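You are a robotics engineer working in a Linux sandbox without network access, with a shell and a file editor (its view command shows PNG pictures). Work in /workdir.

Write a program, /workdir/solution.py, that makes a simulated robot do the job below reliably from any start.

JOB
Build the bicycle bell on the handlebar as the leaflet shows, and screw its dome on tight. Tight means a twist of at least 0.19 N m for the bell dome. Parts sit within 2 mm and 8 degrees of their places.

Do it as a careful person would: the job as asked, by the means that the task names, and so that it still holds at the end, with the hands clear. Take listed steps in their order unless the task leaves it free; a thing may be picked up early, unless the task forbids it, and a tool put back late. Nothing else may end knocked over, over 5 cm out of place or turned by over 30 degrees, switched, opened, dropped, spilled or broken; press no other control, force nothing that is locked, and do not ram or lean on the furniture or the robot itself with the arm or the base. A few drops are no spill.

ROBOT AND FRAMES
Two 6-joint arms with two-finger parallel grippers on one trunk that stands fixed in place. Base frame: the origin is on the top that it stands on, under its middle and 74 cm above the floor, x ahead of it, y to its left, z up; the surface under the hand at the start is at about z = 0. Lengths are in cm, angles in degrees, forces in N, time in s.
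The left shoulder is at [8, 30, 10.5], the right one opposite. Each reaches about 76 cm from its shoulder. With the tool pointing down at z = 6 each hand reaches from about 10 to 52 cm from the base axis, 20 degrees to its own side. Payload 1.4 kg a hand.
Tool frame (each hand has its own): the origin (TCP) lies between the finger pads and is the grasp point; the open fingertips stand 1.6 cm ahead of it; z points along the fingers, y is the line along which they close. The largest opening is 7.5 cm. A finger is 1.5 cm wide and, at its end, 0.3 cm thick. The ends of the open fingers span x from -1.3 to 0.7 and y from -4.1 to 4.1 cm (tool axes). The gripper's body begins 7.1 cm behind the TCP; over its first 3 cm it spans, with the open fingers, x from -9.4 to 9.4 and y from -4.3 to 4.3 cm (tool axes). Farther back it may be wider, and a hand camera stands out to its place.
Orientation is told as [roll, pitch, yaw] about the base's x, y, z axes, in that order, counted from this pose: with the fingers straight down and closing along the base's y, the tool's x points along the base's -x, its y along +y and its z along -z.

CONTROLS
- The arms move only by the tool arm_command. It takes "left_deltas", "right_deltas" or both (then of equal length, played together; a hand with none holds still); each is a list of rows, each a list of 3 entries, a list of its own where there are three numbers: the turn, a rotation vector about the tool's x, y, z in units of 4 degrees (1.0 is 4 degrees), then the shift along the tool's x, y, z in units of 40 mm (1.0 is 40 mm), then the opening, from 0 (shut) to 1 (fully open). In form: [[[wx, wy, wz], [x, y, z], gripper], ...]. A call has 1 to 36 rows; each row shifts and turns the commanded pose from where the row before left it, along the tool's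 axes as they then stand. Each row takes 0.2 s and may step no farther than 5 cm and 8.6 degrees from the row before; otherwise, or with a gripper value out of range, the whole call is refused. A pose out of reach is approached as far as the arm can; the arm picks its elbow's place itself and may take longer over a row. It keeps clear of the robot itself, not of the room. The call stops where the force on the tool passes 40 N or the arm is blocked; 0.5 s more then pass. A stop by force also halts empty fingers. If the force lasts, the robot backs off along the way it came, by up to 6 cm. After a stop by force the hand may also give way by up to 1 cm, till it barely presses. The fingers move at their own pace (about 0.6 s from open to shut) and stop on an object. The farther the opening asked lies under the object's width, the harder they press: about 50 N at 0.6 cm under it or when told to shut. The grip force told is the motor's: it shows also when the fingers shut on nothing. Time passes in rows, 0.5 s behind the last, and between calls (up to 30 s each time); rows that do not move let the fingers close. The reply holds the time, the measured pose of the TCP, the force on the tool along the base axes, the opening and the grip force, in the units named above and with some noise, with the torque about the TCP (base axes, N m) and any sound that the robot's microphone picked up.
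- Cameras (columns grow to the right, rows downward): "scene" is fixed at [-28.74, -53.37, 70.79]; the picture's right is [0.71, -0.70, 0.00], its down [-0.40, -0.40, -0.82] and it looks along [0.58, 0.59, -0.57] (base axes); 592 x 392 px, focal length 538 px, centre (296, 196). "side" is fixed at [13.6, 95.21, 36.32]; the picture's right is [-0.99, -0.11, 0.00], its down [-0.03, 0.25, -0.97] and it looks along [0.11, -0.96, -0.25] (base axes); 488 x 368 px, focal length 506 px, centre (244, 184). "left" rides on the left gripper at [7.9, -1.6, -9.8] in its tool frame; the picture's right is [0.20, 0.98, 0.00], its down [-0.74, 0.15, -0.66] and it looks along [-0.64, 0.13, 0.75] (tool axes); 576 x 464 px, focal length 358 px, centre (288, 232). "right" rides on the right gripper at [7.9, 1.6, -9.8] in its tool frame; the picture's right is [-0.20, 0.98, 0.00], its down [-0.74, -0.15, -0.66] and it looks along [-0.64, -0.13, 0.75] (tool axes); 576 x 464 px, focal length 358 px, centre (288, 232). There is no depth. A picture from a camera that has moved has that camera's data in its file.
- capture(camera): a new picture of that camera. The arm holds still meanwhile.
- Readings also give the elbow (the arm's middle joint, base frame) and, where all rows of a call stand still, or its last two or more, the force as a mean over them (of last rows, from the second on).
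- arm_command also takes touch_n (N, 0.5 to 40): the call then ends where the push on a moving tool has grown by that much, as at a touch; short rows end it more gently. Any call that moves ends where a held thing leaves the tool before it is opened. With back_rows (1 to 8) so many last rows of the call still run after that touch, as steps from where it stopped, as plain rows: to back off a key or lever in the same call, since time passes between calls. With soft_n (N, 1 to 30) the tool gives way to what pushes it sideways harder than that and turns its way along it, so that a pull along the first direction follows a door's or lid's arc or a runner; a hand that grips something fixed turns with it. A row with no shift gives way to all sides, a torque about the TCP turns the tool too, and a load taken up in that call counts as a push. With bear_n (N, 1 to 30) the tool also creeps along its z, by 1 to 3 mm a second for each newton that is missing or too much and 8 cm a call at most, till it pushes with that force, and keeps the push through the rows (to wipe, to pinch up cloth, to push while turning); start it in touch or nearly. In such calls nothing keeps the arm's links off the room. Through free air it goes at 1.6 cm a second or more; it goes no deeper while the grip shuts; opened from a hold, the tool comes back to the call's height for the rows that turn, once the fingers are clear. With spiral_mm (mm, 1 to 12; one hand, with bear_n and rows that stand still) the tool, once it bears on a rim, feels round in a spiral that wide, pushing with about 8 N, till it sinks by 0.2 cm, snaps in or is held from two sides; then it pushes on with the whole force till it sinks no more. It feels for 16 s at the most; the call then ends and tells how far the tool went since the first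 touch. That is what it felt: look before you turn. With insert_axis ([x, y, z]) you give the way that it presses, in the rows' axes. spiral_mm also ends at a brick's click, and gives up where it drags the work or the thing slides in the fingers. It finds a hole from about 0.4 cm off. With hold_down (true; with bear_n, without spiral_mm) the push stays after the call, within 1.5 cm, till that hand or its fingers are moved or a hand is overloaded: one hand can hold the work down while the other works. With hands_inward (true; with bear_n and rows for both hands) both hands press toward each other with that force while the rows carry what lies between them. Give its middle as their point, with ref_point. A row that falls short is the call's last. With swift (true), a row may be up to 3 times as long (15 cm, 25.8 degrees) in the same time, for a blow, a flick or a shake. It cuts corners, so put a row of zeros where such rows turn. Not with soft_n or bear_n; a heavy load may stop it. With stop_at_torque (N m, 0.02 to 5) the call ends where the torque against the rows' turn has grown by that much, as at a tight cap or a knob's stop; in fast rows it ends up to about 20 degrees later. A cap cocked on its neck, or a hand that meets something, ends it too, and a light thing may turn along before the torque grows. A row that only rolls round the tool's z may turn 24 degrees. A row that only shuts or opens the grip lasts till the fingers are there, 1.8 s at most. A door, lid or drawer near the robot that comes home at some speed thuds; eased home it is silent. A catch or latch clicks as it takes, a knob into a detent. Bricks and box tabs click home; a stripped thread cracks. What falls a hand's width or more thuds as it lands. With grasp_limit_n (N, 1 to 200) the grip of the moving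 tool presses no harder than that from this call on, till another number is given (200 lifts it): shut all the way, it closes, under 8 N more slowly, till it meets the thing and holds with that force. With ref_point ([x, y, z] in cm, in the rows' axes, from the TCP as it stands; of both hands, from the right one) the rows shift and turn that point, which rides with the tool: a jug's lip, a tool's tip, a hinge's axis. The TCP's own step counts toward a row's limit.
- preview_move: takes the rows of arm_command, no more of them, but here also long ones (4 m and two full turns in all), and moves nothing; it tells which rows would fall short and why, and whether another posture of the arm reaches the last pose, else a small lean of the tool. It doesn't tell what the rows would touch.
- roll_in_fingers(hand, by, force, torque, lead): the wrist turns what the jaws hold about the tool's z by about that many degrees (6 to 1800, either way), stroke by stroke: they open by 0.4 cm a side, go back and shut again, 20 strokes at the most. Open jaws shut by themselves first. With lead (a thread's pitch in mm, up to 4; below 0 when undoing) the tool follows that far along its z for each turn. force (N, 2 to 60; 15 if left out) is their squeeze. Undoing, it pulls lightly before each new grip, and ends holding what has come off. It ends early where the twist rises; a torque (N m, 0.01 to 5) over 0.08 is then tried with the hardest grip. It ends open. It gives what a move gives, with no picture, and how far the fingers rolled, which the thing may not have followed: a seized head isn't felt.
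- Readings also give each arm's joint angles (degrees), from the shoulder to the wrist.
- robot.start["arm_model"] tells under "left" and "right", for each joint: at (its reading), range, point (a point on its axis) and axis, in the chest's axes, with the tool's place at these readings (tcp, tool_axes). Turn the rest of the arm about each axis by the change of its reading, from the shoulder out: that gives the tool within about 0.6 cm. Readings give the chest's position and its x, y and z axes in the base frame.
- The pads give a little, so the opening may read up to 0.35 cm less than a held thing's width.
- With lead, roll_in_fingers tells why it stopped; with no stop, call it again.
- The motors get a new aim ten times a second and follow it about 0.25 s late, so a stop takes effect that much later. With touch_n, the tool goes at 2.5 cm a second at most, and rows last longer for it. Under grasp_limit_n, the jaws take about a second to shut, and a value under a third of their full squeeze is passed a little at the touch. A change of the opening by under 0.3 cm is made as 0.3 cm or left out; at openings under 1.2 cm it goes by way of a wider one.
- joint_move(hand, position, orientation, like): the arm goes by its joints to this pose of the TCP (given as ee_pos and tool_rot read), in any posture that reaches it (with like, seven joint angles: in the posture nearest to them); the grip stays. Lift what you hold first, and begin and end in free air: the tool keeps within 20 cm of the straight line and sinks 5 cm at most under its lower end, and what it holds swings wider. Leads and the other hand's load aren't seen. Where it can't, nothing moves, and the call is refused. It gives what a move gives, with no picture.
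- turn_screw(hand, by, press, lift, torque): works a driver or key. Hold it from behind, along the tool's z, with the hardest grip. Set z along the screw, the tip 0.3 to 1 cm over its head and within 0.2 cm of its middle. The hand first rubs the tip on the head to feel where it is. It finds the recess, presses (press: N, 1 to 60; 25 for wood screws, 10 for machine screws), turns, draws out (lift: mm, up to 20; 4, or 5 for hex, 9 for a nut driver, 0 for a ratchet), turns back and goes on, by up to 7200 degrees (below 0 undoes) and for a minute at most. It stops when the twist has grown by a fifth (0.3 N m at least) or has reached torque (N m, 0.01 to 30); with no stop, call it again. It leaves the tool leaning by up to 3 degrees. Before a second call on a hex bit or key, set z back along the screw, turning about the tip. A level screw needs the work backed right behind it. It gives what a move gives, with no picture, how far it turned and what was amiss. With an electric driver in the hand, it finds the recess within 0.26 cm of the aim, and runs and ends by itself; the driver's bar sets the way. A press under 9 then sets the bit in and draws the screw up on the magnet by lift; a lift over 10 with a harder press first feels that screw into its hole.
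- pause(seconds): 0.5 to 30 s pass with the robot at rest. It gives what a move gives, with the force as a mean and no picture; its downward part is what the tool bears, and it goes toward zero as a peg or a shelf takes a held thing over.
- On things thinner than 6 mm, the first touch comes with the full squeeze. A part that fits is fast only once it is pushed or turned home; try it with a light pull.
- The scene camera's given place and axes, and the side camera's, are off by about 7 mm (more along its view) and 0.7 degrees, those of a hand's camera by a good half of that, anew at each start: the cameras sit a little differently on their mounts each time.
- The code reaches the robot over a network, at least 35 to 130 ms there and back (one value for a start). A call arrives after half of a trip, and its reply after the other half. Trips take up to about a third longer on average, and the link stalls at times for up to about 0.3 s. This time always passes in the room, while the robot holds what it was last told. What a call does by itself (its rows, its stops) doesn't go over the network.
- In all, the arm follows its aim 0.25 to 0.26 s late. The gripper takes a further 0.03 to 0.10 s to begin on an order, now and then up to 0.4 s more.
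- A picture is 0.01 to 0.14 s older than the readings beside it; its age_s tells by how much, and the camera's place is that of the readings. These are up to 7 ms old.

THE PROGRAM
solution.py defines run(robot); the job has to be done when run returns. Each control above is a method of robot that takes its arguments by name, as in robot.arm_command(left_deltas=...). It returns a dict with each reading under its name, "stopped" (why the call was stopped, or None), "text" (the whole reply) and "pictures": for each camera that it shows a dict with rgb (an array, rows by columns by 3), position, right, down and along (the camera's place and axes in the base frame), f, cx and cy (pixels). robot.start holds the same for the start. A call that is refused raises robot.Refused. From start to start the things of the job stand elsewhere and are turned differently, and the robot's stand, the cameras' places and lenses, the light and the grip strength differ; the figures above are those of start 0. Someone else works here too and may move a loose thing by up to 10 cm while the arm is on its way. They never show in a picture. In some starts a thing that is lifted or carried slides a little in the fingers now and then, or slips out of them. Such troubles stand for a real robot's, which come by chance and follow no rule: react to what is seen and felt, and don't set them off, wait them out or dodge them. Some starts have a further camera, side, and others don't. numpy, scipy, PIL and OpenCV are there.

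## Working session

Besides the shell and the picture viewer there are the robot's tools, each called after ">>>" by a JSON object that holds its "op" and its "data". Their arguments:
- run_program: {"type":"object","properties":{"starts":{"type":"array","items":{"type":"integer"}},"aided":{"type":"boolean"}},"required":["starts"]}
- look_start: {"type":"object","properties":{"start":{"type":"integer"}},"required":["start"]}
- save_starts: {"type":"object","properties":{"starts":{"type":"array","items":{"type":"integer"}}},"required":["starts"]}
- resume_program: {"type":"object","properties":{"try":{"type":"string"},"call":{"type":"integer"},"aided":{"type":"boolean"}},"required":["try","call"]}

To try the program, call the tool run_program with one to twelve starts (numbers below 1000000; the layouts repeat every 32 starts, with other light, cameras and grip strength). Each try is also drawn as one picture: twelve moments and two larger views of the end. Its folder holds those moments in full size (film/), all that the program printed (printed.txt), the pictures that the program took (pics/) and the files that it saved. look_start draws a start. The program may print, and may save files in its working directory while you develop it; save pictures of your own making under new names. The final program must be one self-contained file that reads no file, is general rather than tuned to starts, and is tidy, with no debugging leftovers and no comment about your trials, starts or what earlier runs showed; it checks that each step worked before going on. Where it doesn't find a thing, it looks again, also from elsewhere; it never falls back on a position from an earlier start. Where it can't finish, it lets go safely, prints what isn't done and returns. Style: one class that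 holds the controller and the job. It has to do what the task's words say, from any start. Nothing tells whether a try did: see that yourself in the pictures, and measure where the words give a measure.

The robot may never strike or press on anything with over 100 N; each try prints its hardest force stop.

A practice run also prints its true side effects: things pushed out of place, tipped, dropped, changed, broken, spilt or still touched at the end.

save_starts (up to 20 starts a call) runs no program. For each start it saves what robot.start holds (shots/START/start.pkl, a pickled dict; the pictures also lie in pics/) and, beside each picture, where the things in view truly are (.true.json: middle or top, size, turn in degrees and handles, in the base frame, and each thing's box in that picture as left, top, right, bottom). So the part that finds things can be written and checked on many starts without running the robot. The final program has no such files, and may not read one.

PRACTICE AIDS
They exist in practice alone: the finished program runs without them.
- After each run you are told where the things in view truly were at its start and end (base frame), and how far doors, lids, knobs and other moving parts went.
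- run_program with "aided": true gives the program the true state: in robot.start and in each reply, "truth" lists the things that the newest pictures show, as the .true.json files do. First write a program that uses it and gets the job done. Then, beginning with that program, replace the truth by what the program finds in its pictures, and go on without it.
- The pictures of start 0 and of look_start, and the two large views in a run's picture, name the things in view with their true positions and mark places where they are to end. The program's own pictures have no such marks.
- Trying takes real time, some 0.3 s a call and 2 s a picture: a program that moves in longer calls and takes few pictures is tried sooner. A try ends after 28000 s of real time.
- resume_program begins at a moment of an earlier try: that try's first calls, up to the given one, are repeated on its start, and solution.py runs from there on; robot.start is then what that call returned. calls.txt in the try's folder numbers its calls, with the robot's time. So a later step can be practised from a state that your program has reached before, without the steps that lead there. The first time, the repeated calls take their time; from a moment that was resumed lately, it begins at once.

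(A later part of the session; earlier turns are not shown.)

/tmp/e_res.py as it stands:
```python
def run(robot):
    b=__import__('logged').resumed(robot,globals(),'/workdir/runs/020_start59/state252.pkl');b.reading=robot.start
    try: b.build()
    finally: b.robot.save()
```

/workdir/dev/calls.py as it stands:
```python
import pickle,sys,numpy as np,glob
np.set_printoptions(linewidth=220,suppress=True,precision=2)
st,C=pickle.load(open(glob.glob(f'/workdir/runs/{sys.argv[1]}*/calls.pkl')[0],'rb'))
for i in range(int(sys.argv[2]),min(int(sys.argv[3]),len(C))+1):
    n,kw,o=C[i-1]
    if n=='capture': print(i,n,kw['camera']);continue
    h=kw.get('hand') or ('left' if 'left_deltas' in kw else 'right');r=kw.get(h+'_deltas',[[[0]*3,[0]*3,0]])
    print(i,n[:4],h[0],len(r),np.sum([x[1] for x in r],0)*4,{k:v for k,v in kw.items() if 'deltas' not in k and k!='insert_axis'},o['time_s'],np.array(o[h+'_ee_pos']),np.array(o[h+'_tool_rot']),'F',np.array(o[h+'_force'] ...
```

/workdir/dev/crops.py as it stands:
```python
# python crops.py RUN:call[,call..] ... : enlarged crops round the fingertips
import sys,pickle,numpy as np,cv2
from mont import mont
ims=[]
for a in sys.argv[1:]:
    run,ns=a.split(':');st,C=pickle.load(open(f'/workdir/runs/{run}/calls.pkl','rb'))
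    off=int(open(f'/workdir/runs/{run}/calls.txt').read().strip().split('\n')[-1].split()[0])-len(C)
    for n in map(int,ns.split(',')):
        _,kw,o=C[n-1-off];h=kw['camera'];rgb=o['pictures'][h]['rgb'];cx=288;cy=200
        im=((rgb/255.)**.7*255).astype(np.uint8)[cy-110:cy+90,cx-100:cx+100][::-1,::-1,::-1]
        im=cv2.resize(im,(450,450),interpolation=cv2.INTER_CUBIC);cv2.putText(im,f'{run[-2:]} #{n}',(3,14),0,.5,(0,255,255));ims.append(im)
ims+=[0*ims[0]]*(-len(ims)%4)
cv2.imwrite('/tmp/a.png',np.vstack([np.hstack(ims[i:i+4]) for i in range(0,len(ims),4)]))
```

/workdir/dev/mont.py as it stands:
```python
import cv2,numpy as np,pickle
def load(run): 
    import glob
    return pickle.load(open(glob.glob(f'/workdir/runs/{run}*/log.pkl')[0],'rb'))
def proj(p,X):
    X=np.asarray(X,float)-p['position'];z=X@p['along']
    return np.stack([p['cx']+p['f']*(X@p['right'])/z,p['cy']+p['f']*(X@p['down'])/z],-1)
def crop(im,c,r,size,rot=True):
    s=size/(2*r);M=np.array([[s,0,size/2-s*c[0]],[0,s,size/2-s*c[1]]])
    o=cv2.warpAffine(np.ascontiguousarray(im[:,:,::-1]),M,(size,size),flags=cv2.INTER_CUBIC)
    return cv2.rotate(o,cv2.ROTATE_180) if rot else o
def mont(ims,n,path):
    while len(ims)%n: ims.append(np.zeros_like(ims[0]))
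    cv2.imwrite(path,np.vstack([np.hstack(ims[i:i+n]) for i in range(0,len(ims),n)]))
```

View /tmp/a.png

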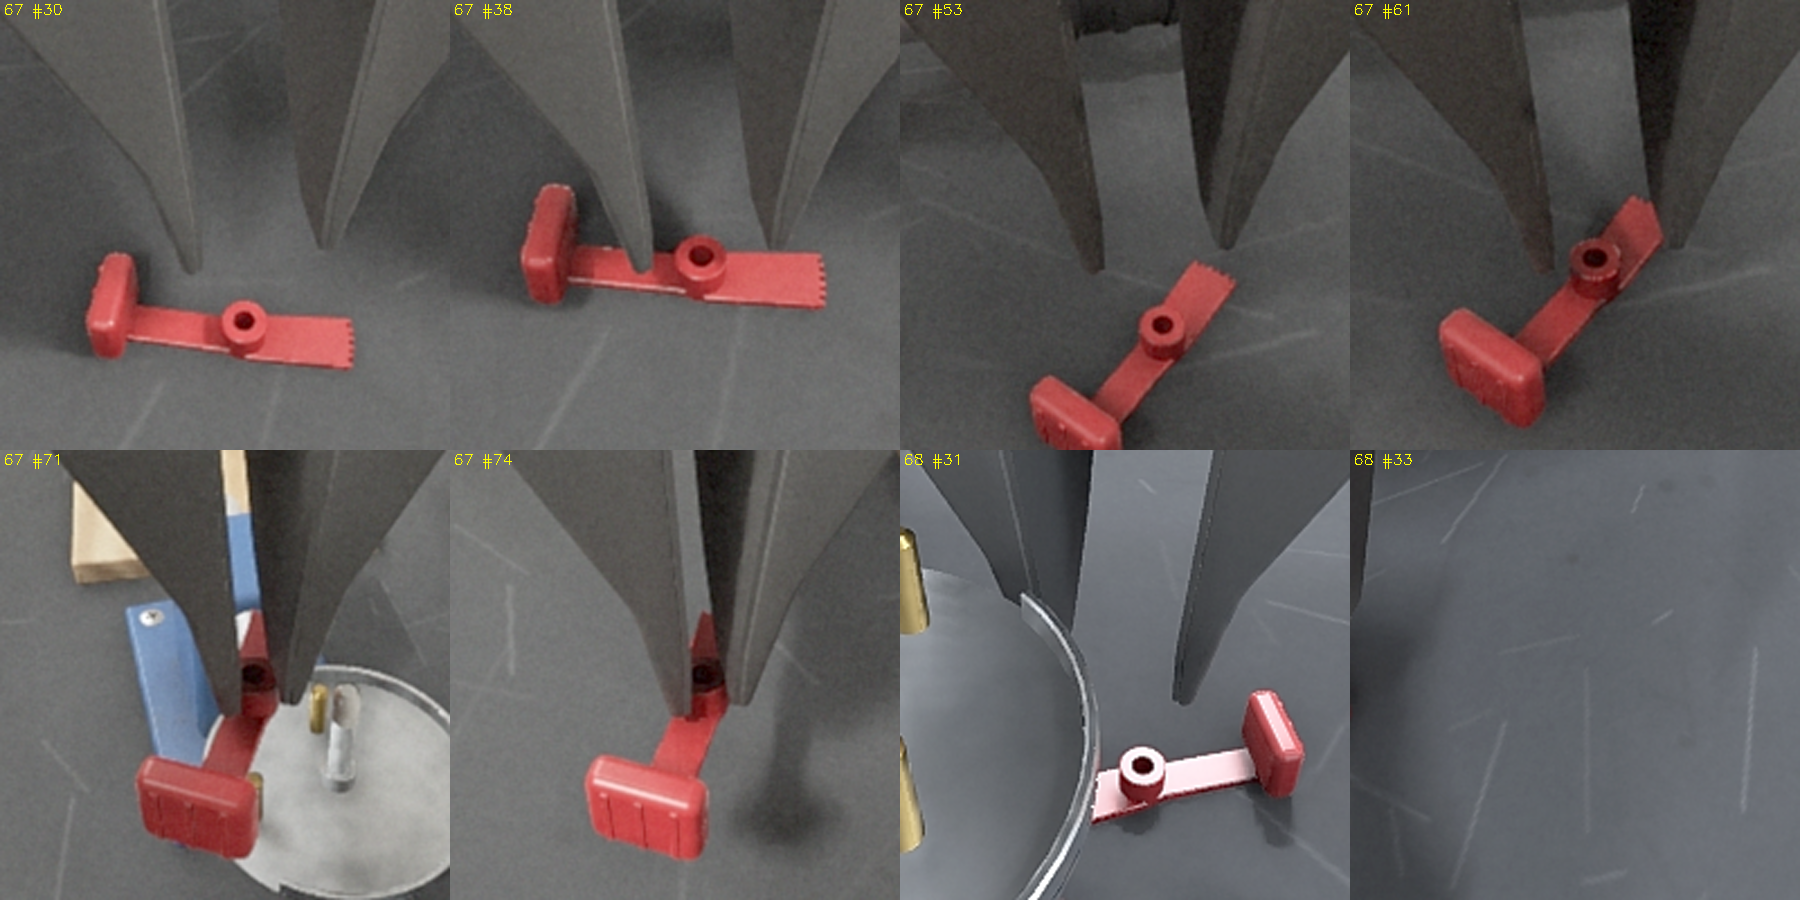

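```bash
cd /workdir; for f in runs/02[0-9]_*/log.txt; do echo "== $f"; grep -h "spotted lever\|plan lever\|hold lever\| grip 0\." $f | awk '/plan/{p=1} p{print} /hold/{p=0}' | head -6 | cut -c1-150; done 2>/dev/null | head -70; sed -n 1,200p runs/028_start69/log.txt | grep -v "anchor\|hold \|line up" | cut -c1-170
```

```text
== runs/026_start59/log.txt
== runs/027_start65/log.txt
  52.1 #28 plan lever left stop 21 total 1.73 efforts 0.12 0.08 pick [ 0.    0.   41.83 12.84 20.24  2.3 ] put [  0.     0.   -64.    12.48   1.78   2
  81.3 #38 grip 0.49 52.2 [-0.19 -0.03 -0.2   0.04  0.09  0.05]
  87.3 #41 hold lever [0.73 0.75] [-0.16 -0.18 -0.11  0.08  0.07 -0.02]
  95.7 #49 plan lever right stop 1 total 0.53 efforts 0.16 0.37 pick [ 5.23 -6.82 74.86 14.6   3.34  1.98] put [ 6.14 -6.36 87.82 22.55 -1.39  9.28]
 113.7 #61 grip 0.76 52.3 [-0.16 -0.11 -0.09  0.1  -0.09 -0.22]
 119.7 #66 hold lever [0.71 0.76] [ 0.    0.13 -1.25 -0.02 -0.   -0.01]
== runs/027_start66/log.txt
  52.2 #28 plan lever right stop 1 total 0.53 efforts 0.1 0.43 pick [  0.     0.   -48.23  20.86  -9.74   1.98] put [ -0.     0.   146.99  28.06  -6.6
  77.3 #38 grip 0.73 50.3 [ 0.03  0.05 -0.35  0.04 -0.03  0.04]
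  87.7 #42 hold lever [0.56 0.57] [-0.16  0.32  1.06 -0.05  0.01  0.  ]
== runs/027_start67/log.txt
  54.1 #28 plan lever right stop 1 total 0.53 efforts 0.1 0.43 pick [  0.     0.   -38.39  16.97 -17.86   1.98] put [ -0.     0.   147.94  27.71 -16.6
  72.0 #30 spotted lever 0.69 0.78 [ -0.83  -0.63  15.19  22.08 -18.79   0.  ]
  72.0 #30 plan lever right stop 1 total 0.53 efforts 0.1 0.43 pick [  0.     0.   -59.81  22.11 -18.84   1.98] put [ -0.     0.   147.94  27.71 -16.6
  82.0 #39 grip 0.72 59.0 [ 0.04 -0.13 -0.04  0.02  0.03 -0.01]
  91.7 #43 hold lever [0.46 0.58] [-1.51  2.08  0.02 -0.17  0.01  0.27]
 197.4 #122 plan lever right stop 1 total 0.52 efforts 0.09 0.43 pick [  0.     0.   148.2   15.96  -6.92   1.98] put [ -0.     0.   147.94  27.71 -16
== runs/027_start68/log.txt
  52.1 #28 plan lever left stop 1 total 0.96 efforts 0.2 0.76 pick [ -11.     -2.17 -157.31   24.85   -5.83    1.98] put [ -5.32  -6.79 -76.01  28.51 
  81.7 #35 spotted lever 0.87 1.0 [ -0.54   0.46 163.01  26.44 -10.18   0.24]
  81.7 #35 plan lever left stop 20 total 1.78 efforts 0.16 0.09 pick [  -3.87   -2.66 -110.93   24.33   -8.89    2.3 ] put [ -3.28  -3.06 -93.96  14.8
  98.5 #43 grip 0.49 58.9 [-0.09 -0.18 -0.01  0.04 -0.01  0.1 ]
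 102.1 #46 hold lever [0.83 0.84] [-0.13 -0.    0.12  0.09  0.03 -0.01]
 112.0 #56 plan lever right stop 1 total 0.53 efforts 0.15 0.38 pick [ 3.14 -7.58 44.9  17.52 -2.48  1.98] put [ 6.2  -6.33 88.7  28.54 -6.43  9.28]
== runs/027_start69/log.txt
  65.0 #30 plan lever left stop 1 total 0.89 efforts 0.36 0.53 pick [-12.05 -12.84 -85.75  24.72  24.19   1.94] put [-10.65 -13.55 -75.8   22.36 -10.9
  80.0 #40 grip 0.72 55.5 [ 0.    0.3   0.06 -0.08 -0.01 -0.09]
  87.7 #44 hold lever [0.61 0.73] [ 1.45 -4.84  3.31  0.01  0.01 -0.15]
== runs/027_start70/log.txt
  54.3 #28 plan lever right stop 1 total 0.57 efforts 0.12 0.45 pick [ -0.     0.   130.92  19.08   6.07   1.98] put [  0.    -0.   -77.92  29.13 -16.
  74.2 #38 grip 0.74 56.6 [-0.12  0.03 -0.01  0.05 -0.03 -0.31]
  84.5 #43 hold lever [0.65 0.77] [ 1.47 -0.66  2.95  0.35  0.01 -0.4 ]
== runs/028_start66/log.txt
  52.2 #28 plan lever right stop 1 total 0.53 efforts 0.09 0.44 pick [  0.     0.   -34.36  20.86  -9.83   1.98] put [  0.     0.   161.94  28.06  -6.
  84.5 #45 grip 0.73 49.8 [-0.1  -0.14  0.05  0.02  0.02  0.04]
  95.9 #50 hold lever [0.51 0.56] [-0.02  1.17 -0.54  0.13  0.01  0.01]
== runs/028_start67/log.txt
  54.0 #28 plan lever right stop 1 total 0.53 efforts 0.1 0.43 pick [  0.     0.   -38.64  16.88 -17.83   1.98] put [ -0.     0.   147.77  27.62 -16.6
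  85.1 #45 grip 0.72 59.2 [-0.01 -0.   -0.07  0.11  0.06  0.11]
  99.1 #51 spotted lever 0.8 1.0 [  0.21  -1.69 133.38  23.07 -22.43   0.  ]
  99.1 #51 plan lever right stop 1 total 0.53 efforts 0.16 0.37 pick [ -0.11  -8.    -1.6   22.94 -22.43   1.98] put [  6.13  -6.37  87.61  27.66 -16.
 116.7 #67 grip 0.7 58.9 [-0.02  0.18  0.19  0.03 -0.01 -0.04]
 123.2 #71 hold lever [0.11 0.13] [-0.07  0.29 -3.93  0.06 -0.01  0.  ]
== runs/028_start68/log.txt
  52.1 #28 plan lever left stop 1 total 0.96 efforts 0.21 0.75 pick [ -10.99   -2.19 -157.16   24.9    -5.87    1.98] put [ -5.31  -6.79 -75.94  28.53
  80.1 #33 spotted lever 0.87 0.7 [ -0.2    0.47 142.63  24.66  -5.84   0.26]
  80.1 #33 plan lever left stop 1 total 0.99 efforts 0.24 0.75 pick [ -10.98   -2.2  -157.02   24.96   -5.91    1.98] put [ -5.31  -6.79 -75.94  28.53
  96.0 #37 spotted lever 0.87 0.75 [ -0.17   1.03 143.05  24.67  -5.9    0.35]
  96.0 #37 plan lever left stop 1 total 1.04 efforts 0.29 0.75 pick [ -10.95   -2.23 -156.6    25.03   -6.02    1.98] put [ -5.31  -6.79 -75.94  28.53
 111.7 #41 spotted lever 0.84 0.7 [ -0.17   0.5  142.77  24.6   -5.88   0.36]
== runs/028_start69/log.txt
  65.0 #30 plan lever left stop 1 total 0.89 efforts 0.36 0.53 pick [-12.09 -12.82 -86.03  24.77  24.07   1.94] put [-10.66 -13.55 -75.87  22.34 -10.9
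  74.0 #33 spotted lever 0.82 1.0 [  -0.91   -0.83 -155.29   19.08   24.17   -0.06]
  74.0 #33 plan lever left stop 1 total 0.91 efforts 0.38 0.53 pick [-13.3  -12.12 -94.61  19.12  24.54   1.94] put [-10.66 -13.55 -75.87  22.34 -10.9
  92.3 #51 grip 0.72 56.5 [ 0.23  0.23 -0.09 -0.02 -0.03  0.1 ]
  98.8 #55 hold lever [0.61 0.62] [ 0.06  0.72  0.54  0.07 -0.    0.  ]
 120.0 #73 plan lever right stop 1 total 0.56 efforts 0.14 0.42 pick [  1.22 -10.29 145.55  33.93   0.16   2.28] put [ -0.     0.   148.6   22.36 -11.
  25.3 #15 tight route [-0.53 -0.53 -0.53 -0.53 -0.85 -3.07]
  31.6 #16 tight route [-0.6  -0.6  -0.6  -0.6  -0.71 -2.57]
  52.5 #28 spotted lever 0.81 1.0 [  -1.98    1.68 -146.64   24.78   23.75    0.  ]
  52.5 #28 spotted gear 0.79 1.0 [ 0.19 -0.95 -0.86 20.14 14.2   2.02]
  52.5 #28 spotted bridge 0.95 1.0 [-0.95 -0.42 92.88 14.77  6.41  2.09]
  52.5 #28 spotted striker 0.78 0.84 [ -0.24   3.04 120.29  14.32  -5.98  -0.1 ]
  65.0 #30 spotted dome 0.61 0.86 [ -0.5    1.57   2.13  20.16 -33.17  -0.26]
  65.0 #30 plan lever left stop 1 total 0.89 efforts 0.36 0.53 pick [-12.09 -12.82 -86.03  24.77  24.07   1.94] put [-10.66 -13.55 -75.87  22.34 -10.93   9.24]
  65.0 #30 tight route [-1.6  -1.6  -1.6  -1.6  -1.66 -3.91]
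  68.4 #31 tight route [-1.34 -1.34 -1.31 -1.24 -1.67 -5.25]
  74.0 #33 hover lever [ 0.    0.   -0.86  2.01  1.15 -0.11  0.07  0.15] 0.98 [ 0.01  0.01  0.62  0.41 -0.81  0.01]
  74.0 #33 spotted lever 0.82 1.0 [  -0.91   -0.83 -155.29   19.08   24.17   -0.06]
  74.0 #33 plan lever left stop 1 total 0.91 efforts 0.38 0.53 pick [-13.3  -12.12 -94.61  19.12  24.54   1.94] put [-10.66 -13.55 -75.87  22.34 -10.93   9.24]
  77.4 #35 hover lever [ 0.81  0.81 -0.35  0.1  -0.12  0.    0.01  0.01] 1.0 [-0.35  0.42 -0.03 -0.01 -0.31  0.08]
  83.7 #41 lower bears [-0.08  0.06  0.03 -0.02  0.02 -0.26] [0.14 0.03 0.02 1.6  3.3  6.4 ]
  84.5 #42 touch [ 0.    0.   -0.25] -0.28 drift [ 0.    0.    0.    0.    0.   -0.08]
  85.9 #44 close lever [0.64 0.7 ] 0.97 [ 0.37 -0.23  1.01 -0.    0.31 -0.01]
  91.2 #50 lower free [ 0.22  0.25 -0.09 -0.   -0.01  0.04]
  92.3 #51 grip 0.72 56.5 [ 0.23  0.23 -0.09 -0.02 -0.03  0.1 ]
 104.2 #60 TROUBLE the left hand is caught on something
 116.2 #70 lower bears [ 0.34  0.38 -0.02 -0.08  0.11  0.17] [0.26 0.01 0.03 1.7  2.3  3.9 ]
 120.0 #73 plan lever right stop 1 total 0.56 efforts 0.14 0.42 pick [  1.22 -10.29 145.55  33.93   0.16   2.28] put [ -0.     0.   148.6   22.36 -11.21   9.28]
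 130.8 #76 hover lever [ 0.48  0.59 -6.05  3.44  3.59 -0.13  0.07 -0.22] 1.0 [-7.39  2.85 -3.82 -0.15  0.09 -0.33]
 137.5 #82 lower bears [-0.08  0.5   0.03 -0.06 -0.04 -0.27] [-0.02  0.06  0.01  2.2   4.2   5.8 ]
 138.3 #83 touch [ 0.    0.   -0.38] -0.32 drift [0.   0.   0.   0.   0.   0.01]
 139.8 #85 close lever [0.64 0.66] 0.97 [ 0.25  0.02 -0.61  0.22 -0.32 -0.  ]
 146.1 #92 lower free [-0.11 -0.16  0.24 -0.05  0.04  0.  ]
 147.1 #93 grip 0.72 56.3 [-0.26 -0.03  0.15 -0.05 -0.02  0.02]
 166.1 #112 lower bears [-0.01 -0.01  0.09  0.05 -0.01 -1.44] [0.1  0.2  0.01 1.5  2.8  4.  ]
 166.9 #114 home? [ 0.09  0.08  0.29  0.05 -0.04 -1.45]
 192.7 #145 lower bears [-0.29  0.11  0.31  0.03 -0.03  0.02] [0.28 0.03 0.05 1.   1.2  4.1 ]
 193.6 #147 home? [-0.05  0.22  1.32  0.   -0.04  0.04]
 197.2 #150 inspect lever 0.71 0.73 [ 1.33 -4.02 -0.64  0.02  0.03  0.01]
 197.2 #150 plan gear right stop 1 total 0.49 efforts 0.24 0.25 pick [ -0.     0.   179.13  20.2   14.19   3.5 ] put [ 0.    0.   60.79 24.32 -9.39  9.2 ]
 202.9 #152 hover gear [ 0.64  0.65  0.88  2.77  0.93 -0.13  0.03 -0.17] 1.0 [ 0.05  0.16 -0.17 -0.11  0.12 -0.01]
 211.2 #160 lower bears [-0.13  0.18  0.11 -0.05  0.   -0.2 ] [-0.01  0.    0.03  2.7   1.9   3.6 ]
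 212.0 #161 touch [ 0.   0.  -0.7] -0.28 drift [-0.   -0.09 -0.65  0.27  0.18 -0.36]
 213.6 #163 close gear [0.59 0.59] 1.0 [ 0.02  0.03  0.43  0.18 -0.11  0.  ]
 217.9 #168 lower free [-0.29  0.08 -0.05 -0.07  0.07 -0.05]
 219.2 #169 grip 1.74 40.9 [-0.5  -0.02  0.05 -0.13  0.01 -0.05]
 247.2 #199 lower bears [-0.13  0.11  0.01 -0.04  0.01 -0.01] [ 0.15 -0.    0.02  1.    2.9   6.4 ]
 248.1 #201 home? [ 0.03  0.14  0.02  0.06  0.01 -0.09]
 251.2 #204 inspect gear 0.66 0.69 [-1.55 -0.55 -1.02 -0.01  0.01  0.01]
 251.2 #204 plan bridge right stop 1 total 0.86 efforts 0.15 0.71 pick [-0.1   4.    2.88 14.93  6.39  3.69] put [  1.62   3.78 -46.38  23.46 -10.46   9.79]
 256.2 #206 hover bridge [ 0.92  0.93 -0.24 -2.19 -0.15  0.   -0.    0.02] 1.0 [-0.05 -0.43 -0.63 -0.09  0.1   0.03]
 262.7 #212 lower bears [-0.23  0.12 -0.06  0.03 -0.13 -0.11] [0.04 0.01 0.   2.3  2.8  3.8 ]
 263.5 #213 touch [ 0.5   0.   -0.87] -0.14 drift [-0.01 -0.04 -0.04  0.14 -0.03 -0.32]
 267.1 #216 close bridge [0.91 0.92] 1.0 [ 0.08 -0.11 -0.06 -0.1   0.03 -0.  ]
 271.6 #221 lower free [-0.16  0.15 -0.13 -0.01 -0.03  0.02]
 272.6 #222 grip 3.39 55.7 [ 0.14  0.06  0.05 -0.11  0.06  0.06]
 307.6 #264 lower bears [-0.48 -0.33  0.17  0.02 -0.14 -0.04] [0.22 0.   0.04 3.2  3.3  5.1 ]
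 308.4 #266 home? [-0.69 -0.34 -0.23  0.09 -0.11 -0.24]
 318.5 #277 lower bears [-0.17 -0.17  0.19 -0.08 -0.08 -0.77] [ 0.06  0.02 -0.01  0.3   2.4   3.7 ]
 319.3 #279 home? [-0.13 -0.24  0.11 -0.05 -0.05 -0.75]
 350.6 #318 lower bears [ 0.03  0.03  0.08  0.   -0.1   0.08] [0.28 0.14 0.01 0.5  3.9  4.4 ]
 351.4 #320 home? [ 0.13 -0.12  0.26  0.04 -0.06  0.07]
 354.5 #323 inspect bridge 0.88 0.63 [-1.37  0.04  1.   -0.01  0.01 -0.08]
 354.5 #324 inspect lever 0.81 0.48 [ 1.   -2.65 -4.08 -0.01  0.   -0.03]
 354.5 #324 reseat lever right [0.19 0.19] [ -0.     0.   125.53  19.87 -12.25   9.6 ] 0.59
 371.6 #335 lower free [ 0.15 -0.06  0.15  0.01  0.06 -0.  ]
 373.0 #336 grip 0.48 55.9 [ 0.15 -0.06  0.15 -0.01  0.03 -0.  ]
 374.9 #338 lower free [-0.34  0.15  0.25  0.03 -0.1  -0.04]
 377.6 #341 inspect lever 0.71 0.65 [ 0.31 -2.4   1.62 -0.    0.01  0.07]
 377.6 #341 plan striker right stop 1 total 0.31 efforts 0.09 0.22 pick [ 1.06 -3.91 30.32 14.3  -5.92  2.49] put [  0.03  -4.     0.79  24.29 -10.81  10.19]
 384.1 #343 hover striker [ 0.78  0.79 -0.02  0.33  0.15 -0.04 -0.01  0.05] 1.0 [-0.37  0.15 -1.1   0.19  0.43  0.15]
 390.7 #349 lower bears [ 0.03  0.01 -0.01 -0.01  0.01 -0.1 ] [0.17 0.03 0.   1.6  2.6  4.3 ]
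 391.6 #350 touch [ 0.    0.   -0.86] -0.13 drift [ 0.    0.    0.    0.    0.   -0.15]
 393.2 #352 close striker [0.64 0.65] 1.0 [ 0.2  -0.04  0.61 -0.23 -0.04 -0.  ]
 398.4 #358 lower free [ 0.05  0.09 -0.21  0.05  0.05  0.03]
 399.9 #359 grip 4.11 55.8 [ 0.23 -0.04 -0.2   0.05  0.08  0.11]
```

```bash
cd /workdir; sed -n 18,90p runs/028_start69/log.txt | cut -c1-150; cd dev; python calls.py 028_start69 56 61; python crops.py 028_start69:55,57,62,110,114,262,266,279
```

```text
  85.9 #44 close lever [0.64 0.7 ] 0.97 [ 0.37 -0.23  1.01 -0.    0.31 -0.01]
  91.2 #50 lower free [ 0.22  0.25 -0.09 -0.   -0.01  0.04]
  92.3 #51 grip 0.72 56.5 [ 0.23  0.23 -0.09 -0.02 -0.03  0.1 ]
  98.8 #55 anchor bell 0.67 0.56 [-1.14  0.14 -0.03  0.06 -0.04  0.2 ]
  98.8 #55 hold lever [0.61 0.62] [ 0.06  0.72  0.54  0.07 -0.    0.  ]
  98.8 #55 line up 3.3 [-2.   -0.02  0.42  0.06 -0.08  0.08]
 101.3 #58 anchor bell 0.65 0.55 [-0.28 -0.16 -0.2  -0.02 -0.05 -0.01]
 101.3 #58 hold lever [0.63 0.63] [ 0.02  0.44 -0.1  -0.   -0.01  0.  ]
 101.3 #58 line up 3.3 [-0.89 -0.07 -0.52 -0.13 -0.04  0.26]
 104.2 #60 TROUBLE the left hand is caught on something
 109.7 #63 hold lever [0.55 0.65] [-1.93  7.59  3.68  0.04  0.03  0.01]
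 116.2 #70 lower bears [ 0.34  0.38 -0.02 -0.08  0.11  0.17] [0.26 0.01 0.03 1.7  2.3  3.9 ]
 120.0 #73 plan lever right stop 1 total 0.56 efforts 0.14 0.42 pick [  1.22 -10.29 145.55  33.93   0.16   2.28] put [ -0.     0.   148.6   22.36 -11.
 130.8 #76 hover lever [ 0.48  0.59 -6.05  3.44  3.59 -0.13  0.07 -0.22] 1.0 [-7.39  2.85 -3.82 -0.15  0.09 -0.33]
 137.5 #82 lower bears [-0.08  0.5   0.03 -0.06 -0.04 -0.27] [-0.02  0.06  0.01  2.2   4.2   5.8 ]
 138.3 #83 touch [ 0.    0.   -0.38] -0.32 drift [0.   0.   0.   0.   0.   0.01]
 139.8 #85 close lever [0.64 0.66] 0.97 [ 0.25  0.02 -0.61  0.22 -0.32 -0.  ]
 146.1 #92 lower free [-0.11 -0.16  0.24 -0.05  0.04  0.  ]
 147.1 #93 grip 0.72 56.3 [-0.26 -0.03  0.15 -0.05 -0.02  0.02]
 153.3 #97 anchor bell 0.59 0.94 [ 0.41  0.82  0.13  0.07  0.09 -0.05]
 153.3 #97 hold lever [0.46 0.47] [-0.09  0.37  0.23  0.01 -0.    0.  ]
 153.3 #97 line up 3.3 [0.71 1.15 0.17 0.13 0.04 0.  ]
 157.9 #102 anchor bell 0.56 0.89 [ 0.24 -0.   -0.35  0.02 -0.1  -0.01]
 157.9 #102 hold lever [0.43 0.44] [-0.07  0.39 -0.23 -0.01 -0.01  0.  ]
 157.9 #102 line up 1.68 [-0.06  0.27 -0.52 -0.05 -0.23 -0.11]
 161.7 #107 anchor bell 0.52 0.89 [-0.1  -0.07  0.23 -0.06  0.07 -0.01]
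 161.7 #107 hold lever [0.44 0.44] [-0.11  0.   -0.1  -0.01 -0.01  0.  ]
 161.7 #107 line up 1.68 [-0.1  -0.05  0.42 -0.07  0.07 -0.07]
 163.1 #109 anchor bell 0.53 0.9 [-0.03  0.01  0.12  0.01  0.01  0.  ]
 163.1 #109 hold lever [0.45 0.45] [-0.07  0.11  0.16  0.    0.    0.  ]
 163.1 #109 line up 1.68 [-0.01  0.01  0.39  0.03 -0.02 -0.07]
 166.1 #112 lower bears [-0.01 -0.01  0.09  0.05 -0.01 -1.44] [0.1  0.2  0.01 1.5  2.8  4.  ]
 166.9 #114 anchor bell 0.51 0.9 [-0.03  0.01 -0.13  0.02 -0.06 -0.  ]
 166.9 #114 hold lever [0.46 0.46] [-0.07  0.13  0.23  0.    0.    0.  ]
 166.9 #114 home? [ 0.09  0.08  0.29  0.05 -0.04 -1.45]
 170.7 #118 anchor bell 0.58 0.97 [-0.05 -0.05 -0.25  0.09 -0.06  0.02]
 170.7 #118 hold lever [0.57 0.57] [-0.11 -0.05  0.41 -0.01  0.05  0.  ]
 170.7 #118 line up 3.3 [-0.07 -0.26  0.07  0.11 -0.01 -0.05]
 174.9 #123 anchor bell 0.53 0.88 [ 0.05  0.12  0.21 -0.11  0.08 -0.  ]
 174.9 #123 hold lever [0.53 0.53] [-0.07  0.01  0.31 -0.    0.    0.  ]
 174.9 #123 line up 1.68 [-0.18  0.2   0.49 -0.11 -0.09 -0.02]
 178.8 #128 anchor bell 0.51 0.91 [ 0.03 -0.05  0.15  0.    0.03  0.  ]
 178.8 #128 hold lever [0.57 0.57] [-0.04 -0.03  0.03 -0.01 -0.    0.  ]
 178.8 #128 line up 1.68 [ 0.22 -0.12  0.16  0.11  0.13  0.08]
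 181.8 #132 anchor bell 0.53 0.9 [-0.06  0.07 -0.32  0.07 -0.12 -0.02]
 181.8 #132 hold lever [0.54 0.55] [-0.07  0.04  0.35  0.    0.    0.  ]
 181.8 #132 line up 1.68 [-0.25 -0.13  0.22  0.04 -0.1  -0.04]
 184.8 #136 anchor bell 0.51 0.9 [ 0.01 -0.06  0.11 -0.03  0.06  0.  ]
 184.8 #136 hold lever [0.54 0.54] [-0.   -0.07  0.08 -0.   -0.    0.  ]
 184.8 #136 line up 1.68 [ 0.1  -0.02  0.08 -0.01  0.03  0.05]
 192.7 #145 lower bears [-0.29  0.11  0.31  0.03 -0.03  0.02] [0.28 0.03 0.05 1.   1.2  4.1 ]
 193.6 #147 anchor bell 0.44 0.91 [-0.   -0.06  0.23 -0.04  0.02  0.04]
 193.6 #147 hold lever [0.68 0.68] [-0.11  0.17  0.89  0.01  0.01  0.  ]
 193.6 #147 home? [-0.05  0.22  1.32  0.   -0.04  0.04]
 197.2 #150 anchor bell 0.5 0.95 [-0.31  0.08 -0.33  0.06 -0.15 -0.03]
 197.2 #150 inspect lever 0.71 0.73 [ 1.33 -4.02 -0.64  0.02  0.03  0.01]
 197.2 #150 plan gear right stop 1 total 0.49 efforts 0.24 0.25 pick [ -0.     0.   179.13  20.2   14.19   3.5 ] put [ 0.    0.   60.79 24.32 -9.39  9
 202.9 #152 anchor board 0.73 0.89 [ 0.    0.09  0.65 -0.39  0.01  0.34]
 202.9 #152 hover gear [ 0.64  0.65  0.88  2.77  0.93 -0.13  0.03 -0.17] 1.0 [ 0.05  0.16 -0.17 -0.11  0.12 -0.01]
 211.2 #160 lower bears [-0.13  0.18  0.11 -0.05  0.   -0.2 ] [-0.01  0.    0.03  2.7   1.9   3.6 ]
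 212.0 #161 touch [ 0.   0.  -0.7] -0.28 drift [-0.   -0.09 -0.65  0.27  0.18 -0.36]
 213.6 #163 close gear [0.59 0.59] 1.0 [ 0.02  0.03  0.43  0.18 -0.11  0.  ]
 217.9 #168 lower free [-0.29  0.08 -0.05 -0.07  0.07 -0.05]
 219.2 #169 grip 1.74 40.9 [-0.5  -0.02  0.05 -0.13  0.01 -0.05]
 227.1 #174 anchor bell 0.66 0.88 [ 0.68  0.14 -0.2   0.05  0.05 -0.07]
 227.1 #174 hold gear [0.65 0.66] [ 0.01 -0.66 -0.    0.18  0.01  0.  ]
 227.1 #174 line up 3.3 [-0.39  0.44  0.13  0.11  0.14  0.01]
 230.9 #179 anchor bell 0.66 0.87 [-0.15 -0.01 -0.05  0.04 -0.02 -0.03]
 230.9 #179 hold gear [0.63 0.65] [-0.02 -0.31 -0.   -0.    0.   -0.  ]
 230.9 #179 line up 3.3 [-0.41  0.08 -0.03  0.01 -0.02  0.05]
 233.5 #182 anchor bell 0.62 0.78 [ 0.01 -0.08  0.26 -0.08  0.04 -0.01]
 233.5 #182 hold gear [0.69 0.7 ] [ 0.01 -0.26  0.03 -0.01  0.01 -0.  ]
 233.5 #182 line up 1.68 [-0.26  0.16  0.17 -0.11  0.03 -0.06]
56 arm_ l 1 [-0.04  0.06 -0.08] {} 100.2 [ 22.31 -12.57  12.9 ] [ -2.4 -22.  -76.3] F [ 1.4 -3.6  1.3] T [ 0.06  0.   -0.02] 0.72 56.2 
57 arm_ l 2 [-0.39 -0.11 -0.51] {} 101.3 [ 22.37 -12.76  13.29] [ -2.2 -22.9 -76.3] F [-0.3  0.7 -0.6] T [-0.03  0.01 -0.03] 0.72 56.1 
58 capture left
59 arm_ l 3 [ 0.53 -0.09  1.28] {} 103.2 [ 22.22 -12.91  13.16] [ -2.  -24.9 -76.6] F [ 0.7 -2.5  3.9] T [ 0.06 -0.03  0.02] 0.72 55.5 
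60 arm_ l 2 [0.6  0.08 1.1 ] {} 104.2 [ 22.32 -12.89  12.93] [ -2.1 -25.5 -76.6] F [ 0.9 -0.7  7.4] T [ 0.1  -0.05  0.05] 0.72 56.5 
61 arm_ l 4 [-0.85 -0.07 -2.01] {} 105.7 [ 22.29 -12.73  13.39] [ -2.5 -23.9 -76.5] F [-0.8  1.4 -1. ] T [ 0.02 -0.04  0.  ] 0.72 55.8 Traceback (most recent call last):
  File "/workdir/dev/crops.py", line 9, in <module>
    _,kw,o=C[n-1-off];h=kw['camera'];rgb=o['pictures'][h]['rgb'];cx=288;cy=200
                        ~~^^^^^^^^^^
KeyError: 'camera'
```

```bash
cd /workdir/dev; python crops.py 028_start69:55,58,63,109,114,136,147,150; sed -n 90,150p ../runs/028_start69/log.txt | cut -c1-150 | grep -v "anchor\|hold"
```

```text
 233.5 #182 line up 1.68 [-0.26  0.16  0.17 -0.11  0.03 -0.06]
 235.6 #185 line up 1.68 [-0.19 -0.03  0.28 -0.15 -0.05  0.12]
 237.8 #188 line up 1.68 [ 0.09  0.1  -0.09  0.01  0.02  0.09]
 247.2 #199 lower bears [-0.13  0.11  0.01 -0.04  0.01 -0.01] [ 0.15 -0.    0.02  1.    2.9   6.4 ]
 248.1 #201 home? [ 0.03  0.14  0.02  0.06  0.01 -0.09]
 251.2 #204 inspect gear 0.66 0.69 [-1.55 -0.55 -1.02 -0.01  0.01  0.01]
 251.2 #204 plan bridge right stop 1 total 0.86 efforts 0.15 0.71 pick [-0.1   4.    2.88 14.93  6.39  3.69] put [  1.62   3.78 -46.38  23.46 -10.46  
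 256.2 #206 hover bridge [ 0.92  0.93 -0.24 -2.19 -0.15  0.   -0.    0.02] 1.0 [-0.05 -0.43 -0.63 -0.09  0.1   0.03]
 262.7 #212 lower bears [-0.23  0.12 -0.06  0.03 -0.13 -0.11] [0.04 0.01 0.   2.3  2.8  3.8 ]
 263.5 #213 touch [ 0.5   0.   -0.87] -0.14 drift [-0.01 -0.04 -0.04  0.14 -0.03 -0.32]
 267.1 #216 close bridge [0.91 0.92] 1.0 [ 0.08 -0.11 -0.06 -0.1   0.03 -0.  ]
 271.6 #221 lower free [-0.16  0.15 -0.13 -0.01 -0.03  0.02]
 272.6 #222 grip 3.39 55.7 [ 0.14  0.06  0.05 -0.11  0.06  0.06]
 278.8 #227 line up 3.3 [ 0.65  0.79  1.46  0.23 -0.02 -0.31]
 280.0 #229 line up 3.3 [-0.2   0.7   0.13  0.02 -0.08 -0.04]
 284.1 #234 line up 1.68 [-0.08 -0.08  0.07 -0.1  -0.03  0.05]
 287.9 #239 line up 1.68 [-0.02 -0.16  0.28  0.06  0.06  0.06]
 291.7 #244 line up 1.68 [-0.35  0.37  0.01 -0.09 -0.05 -0.16]
 295.4 #249 line up 1.68 [-0.23  0.19 -0.1  -0.08 -0.06 -0.01]
 296.7 #251 line up 1.68 [ 0.09  0.09 -0.01 -0.04 -0.05 -0.02]
 300.5 #256 line up 1.68 [ 0.17  0.16 -0.08  0.1  -0.01  0.05]
 307.6 #264 lower bears [-0.48 -0.33  0.17  0.02 -0.14 -0.04] [0.22 0.   0.04 3.2  3.3  5.1 ]
 308.4 #266 home? [-0.69 -0.34 -0.23  0.09 -0.11 -0.24]
 312.2 #270 line up 3.3 [ 0.1   0.27 -0.25 -0.    0.14 -0.15]
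 315.6 #274 line up 1.68 [-0.1  -0.21  0.58  0.03 -0.03  0.03]
 318.5 #277 lower bears [-0.17 -0.17  0.19 -0.08 -0.08 -0.77] [ 0.06  0.02 -0.01  0.3   2.4   3.7 ]
 319.3 #279 home? [-0.13 -0.24  0.11 -0.05 -0.05 -0.75]
```

View /tmp/a.png

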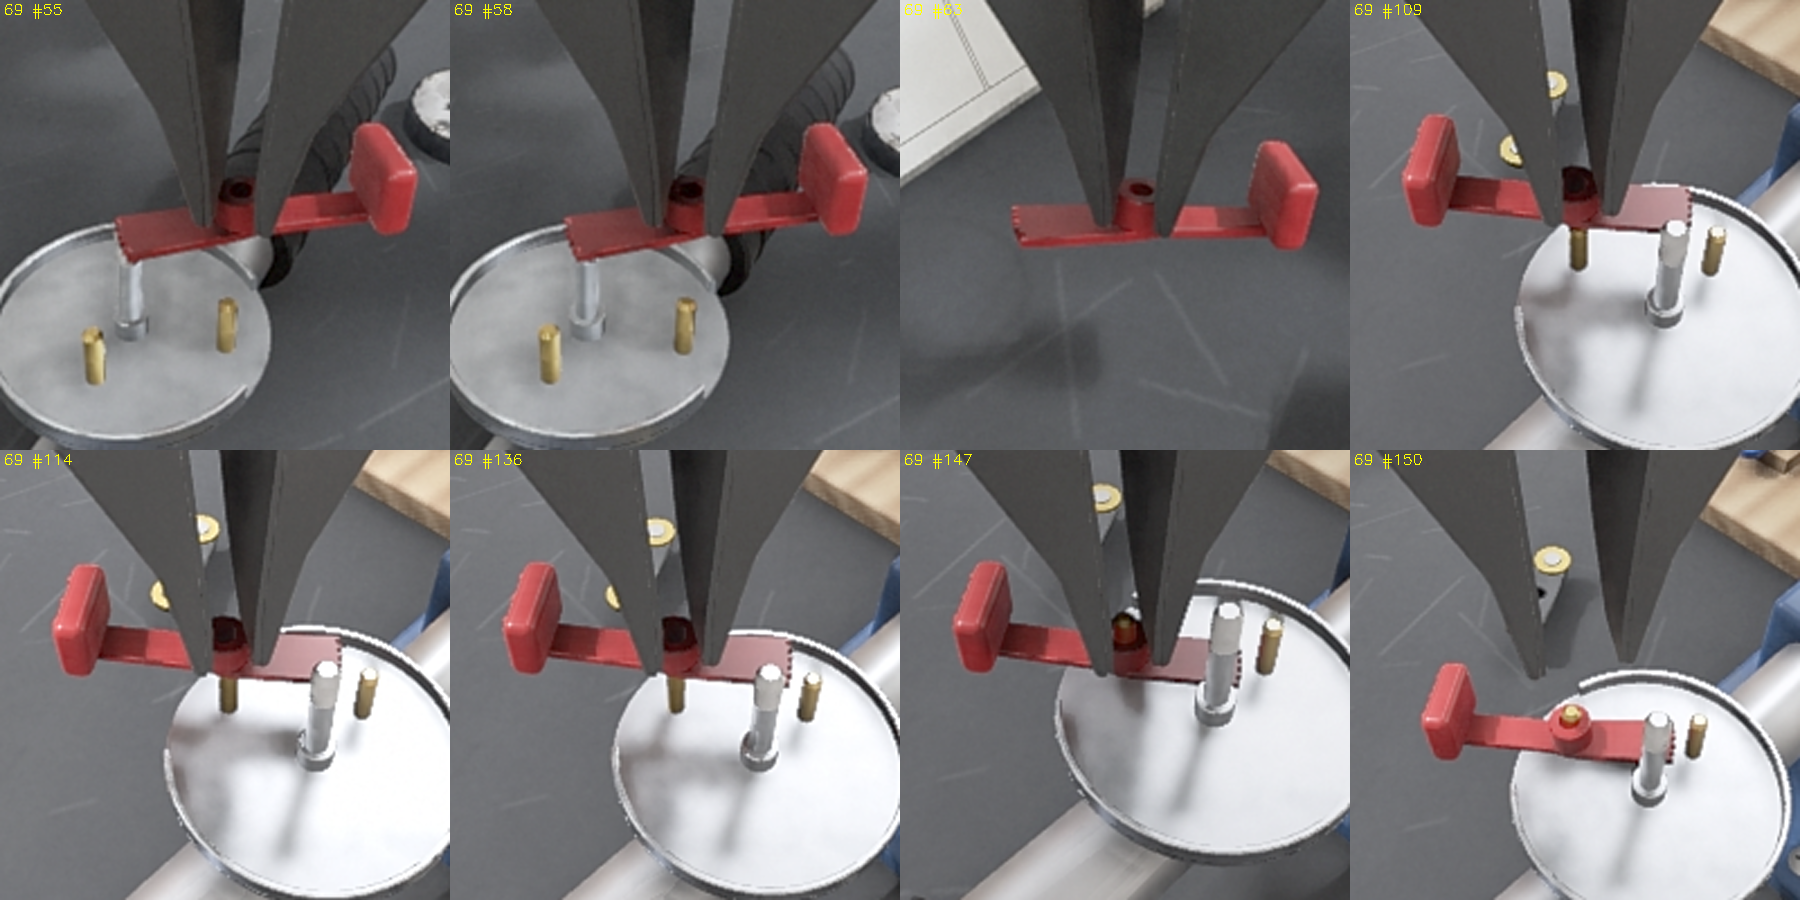

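```bash
cd /workdir/dev; cat lib.py t12.py par.sh e_res.py build.py truth.py; python - <<'E'
import pickle,numpy as np
st,C=pickle.load(open('/workdir/runs/028_start68/calls.pkl','rb'))
rgb=C[30][2]['pictures']['left']['rgb']
print(rgb[140:160:2,235:262:3].reshape(-1,3)[:60].tolist())
E
```

```text
import sys,pickle,glob,time
sys.path.insert(0,'/workdir/dev')
for _f in sorted(glob.glob('/workdir/dev/p[0-9]_*.py')): exec(compile(open(_f).read(),_f,'exec'))
from mont import load,mont
from geo import overlay
from truth import truth,start
np.set_printoptions(linewidth=200,suppress=True,precision=2)
from t8 import *
for r in RUNS[int(sys.argv[1])::2]:
    if len(sys.argv)>2 and str(num(r)) not in sys.argv[2].split(','): continue
    b,P=cal(r);b.places=pickle.load(open(f'cal/places{num(r)}.pkl','rb'));out=f'{num(r):2d} '
    for a in b.arms.values(): a.drift=np.eye(4)
    def say(*a):
        global out
        out+=f"| {a[1][:2]} {a[2][0]}{'*' if a[4]>1 else ' '} {a[6]:.1f}={a[8]:.1f}+{a[9]:.1f} y{a[13][2]:4.0f}"
    b.say=say
    for n in PARTS:
        if n not in b.places: b.places[n]=b.places['bell']@PARTS[n].seat;continue
        try: b.plan(n)
        except Trouble as e: out+=f'| {n} NONE'
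        b.places[n]=b.places['bell']@PARTS[n].seat
    print(out)
export OMP_NUM_THREADS=1 OPENBLAS_NUM_THREADS=1; (python $1 0 $2 $3 > o0.txt 2>&1 & python $1 1 $2 $3 > o1.txt 2>&1; wait); cat o0.txt o1.txt
def run(robot):
    b=__import__('logged').resumed(robot,globals(),'/workdir/runs/RUN/stateNUM.pkl');b.reading=robot.start
    try: b.build()
    finally: b.robot.save()
import sys,glob
src=''.join(open(f).read() for f in sorted(glob.glob('/workdir/dev/p[0-9]_*.py')))
if len(sys.argv)>1: src+='\n\n'+open(sys.argv[1]).read()
open('/workdir/solution.py','w').write(src);print(len(src.split('\n')),'lines')
import json,glob,pickle,numpy as np
def truth(s):
    seen={}
    for f in glob.glob(f'/workdir/shots/{s%32}/pics/*.true.json'):
        d=json.load(open(f))
        for t in (d if isinstance(d,list) else d['things']): seen[t['name']]=t
    return {k:seen[n] for k,n in dict(lever='thumb lever',gear='gear',bridge='bridge',striker='striker',dome='bell dome',leaflet='bell leaflet',board='bell parts board').items() if n in seen}
def start(s): return pickle.load(open(f'/workdir/shots/{s}/start.pkl','rb'))
[[43, 37, 39], [46, 30, 32], [42, 9, 13], [61, 12, 16], [111, 57, 62], [146, 99, 105], [247, 200, 208], [255, 242, 250], [255, 229, 237], [33, 5, 9], [121, 81, 86], [193, 145, 153], [255, 226, 234], [255, 231, 240], [255, 225, 235], [255, 224, 233], [254, 225, 234], [254, 226, 235], [209, 167, 173], [252, 203, 211], [253, 213, 220], [254, 219, 227], [253, 221, 229], [254, 223, 233], [255, 226, 234], [255, 227, 235], [254, 225, 235], [187, 142, 149], [240, 191, 199], [254, 213, 222], [255, 220, 228], [255, 223, 231], [255, 226, 235], [255, 227, 236], [255, 228, 238], [255, 229, 238], [183, 140, 146], [234, 186, 194], [250, 210, 218], [255, 222, 230], [255, 226, 234], [255,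 228, 237], [255, 229, 238], [255, 230, 238], [255, 231, 239], [163, 124, 129], [231, 181, 189], [251, 211, 220], [255, 223, 232], [255, 226, 234], [255, 228, 237], [254, 229, 238], [253, 232, 241], [254, 231, 240], [157, 122, 127], [228, 179, 186], [250, 209, 219], [254, 223, 231], [253, 227, 235], [255, 233, 241]]
```

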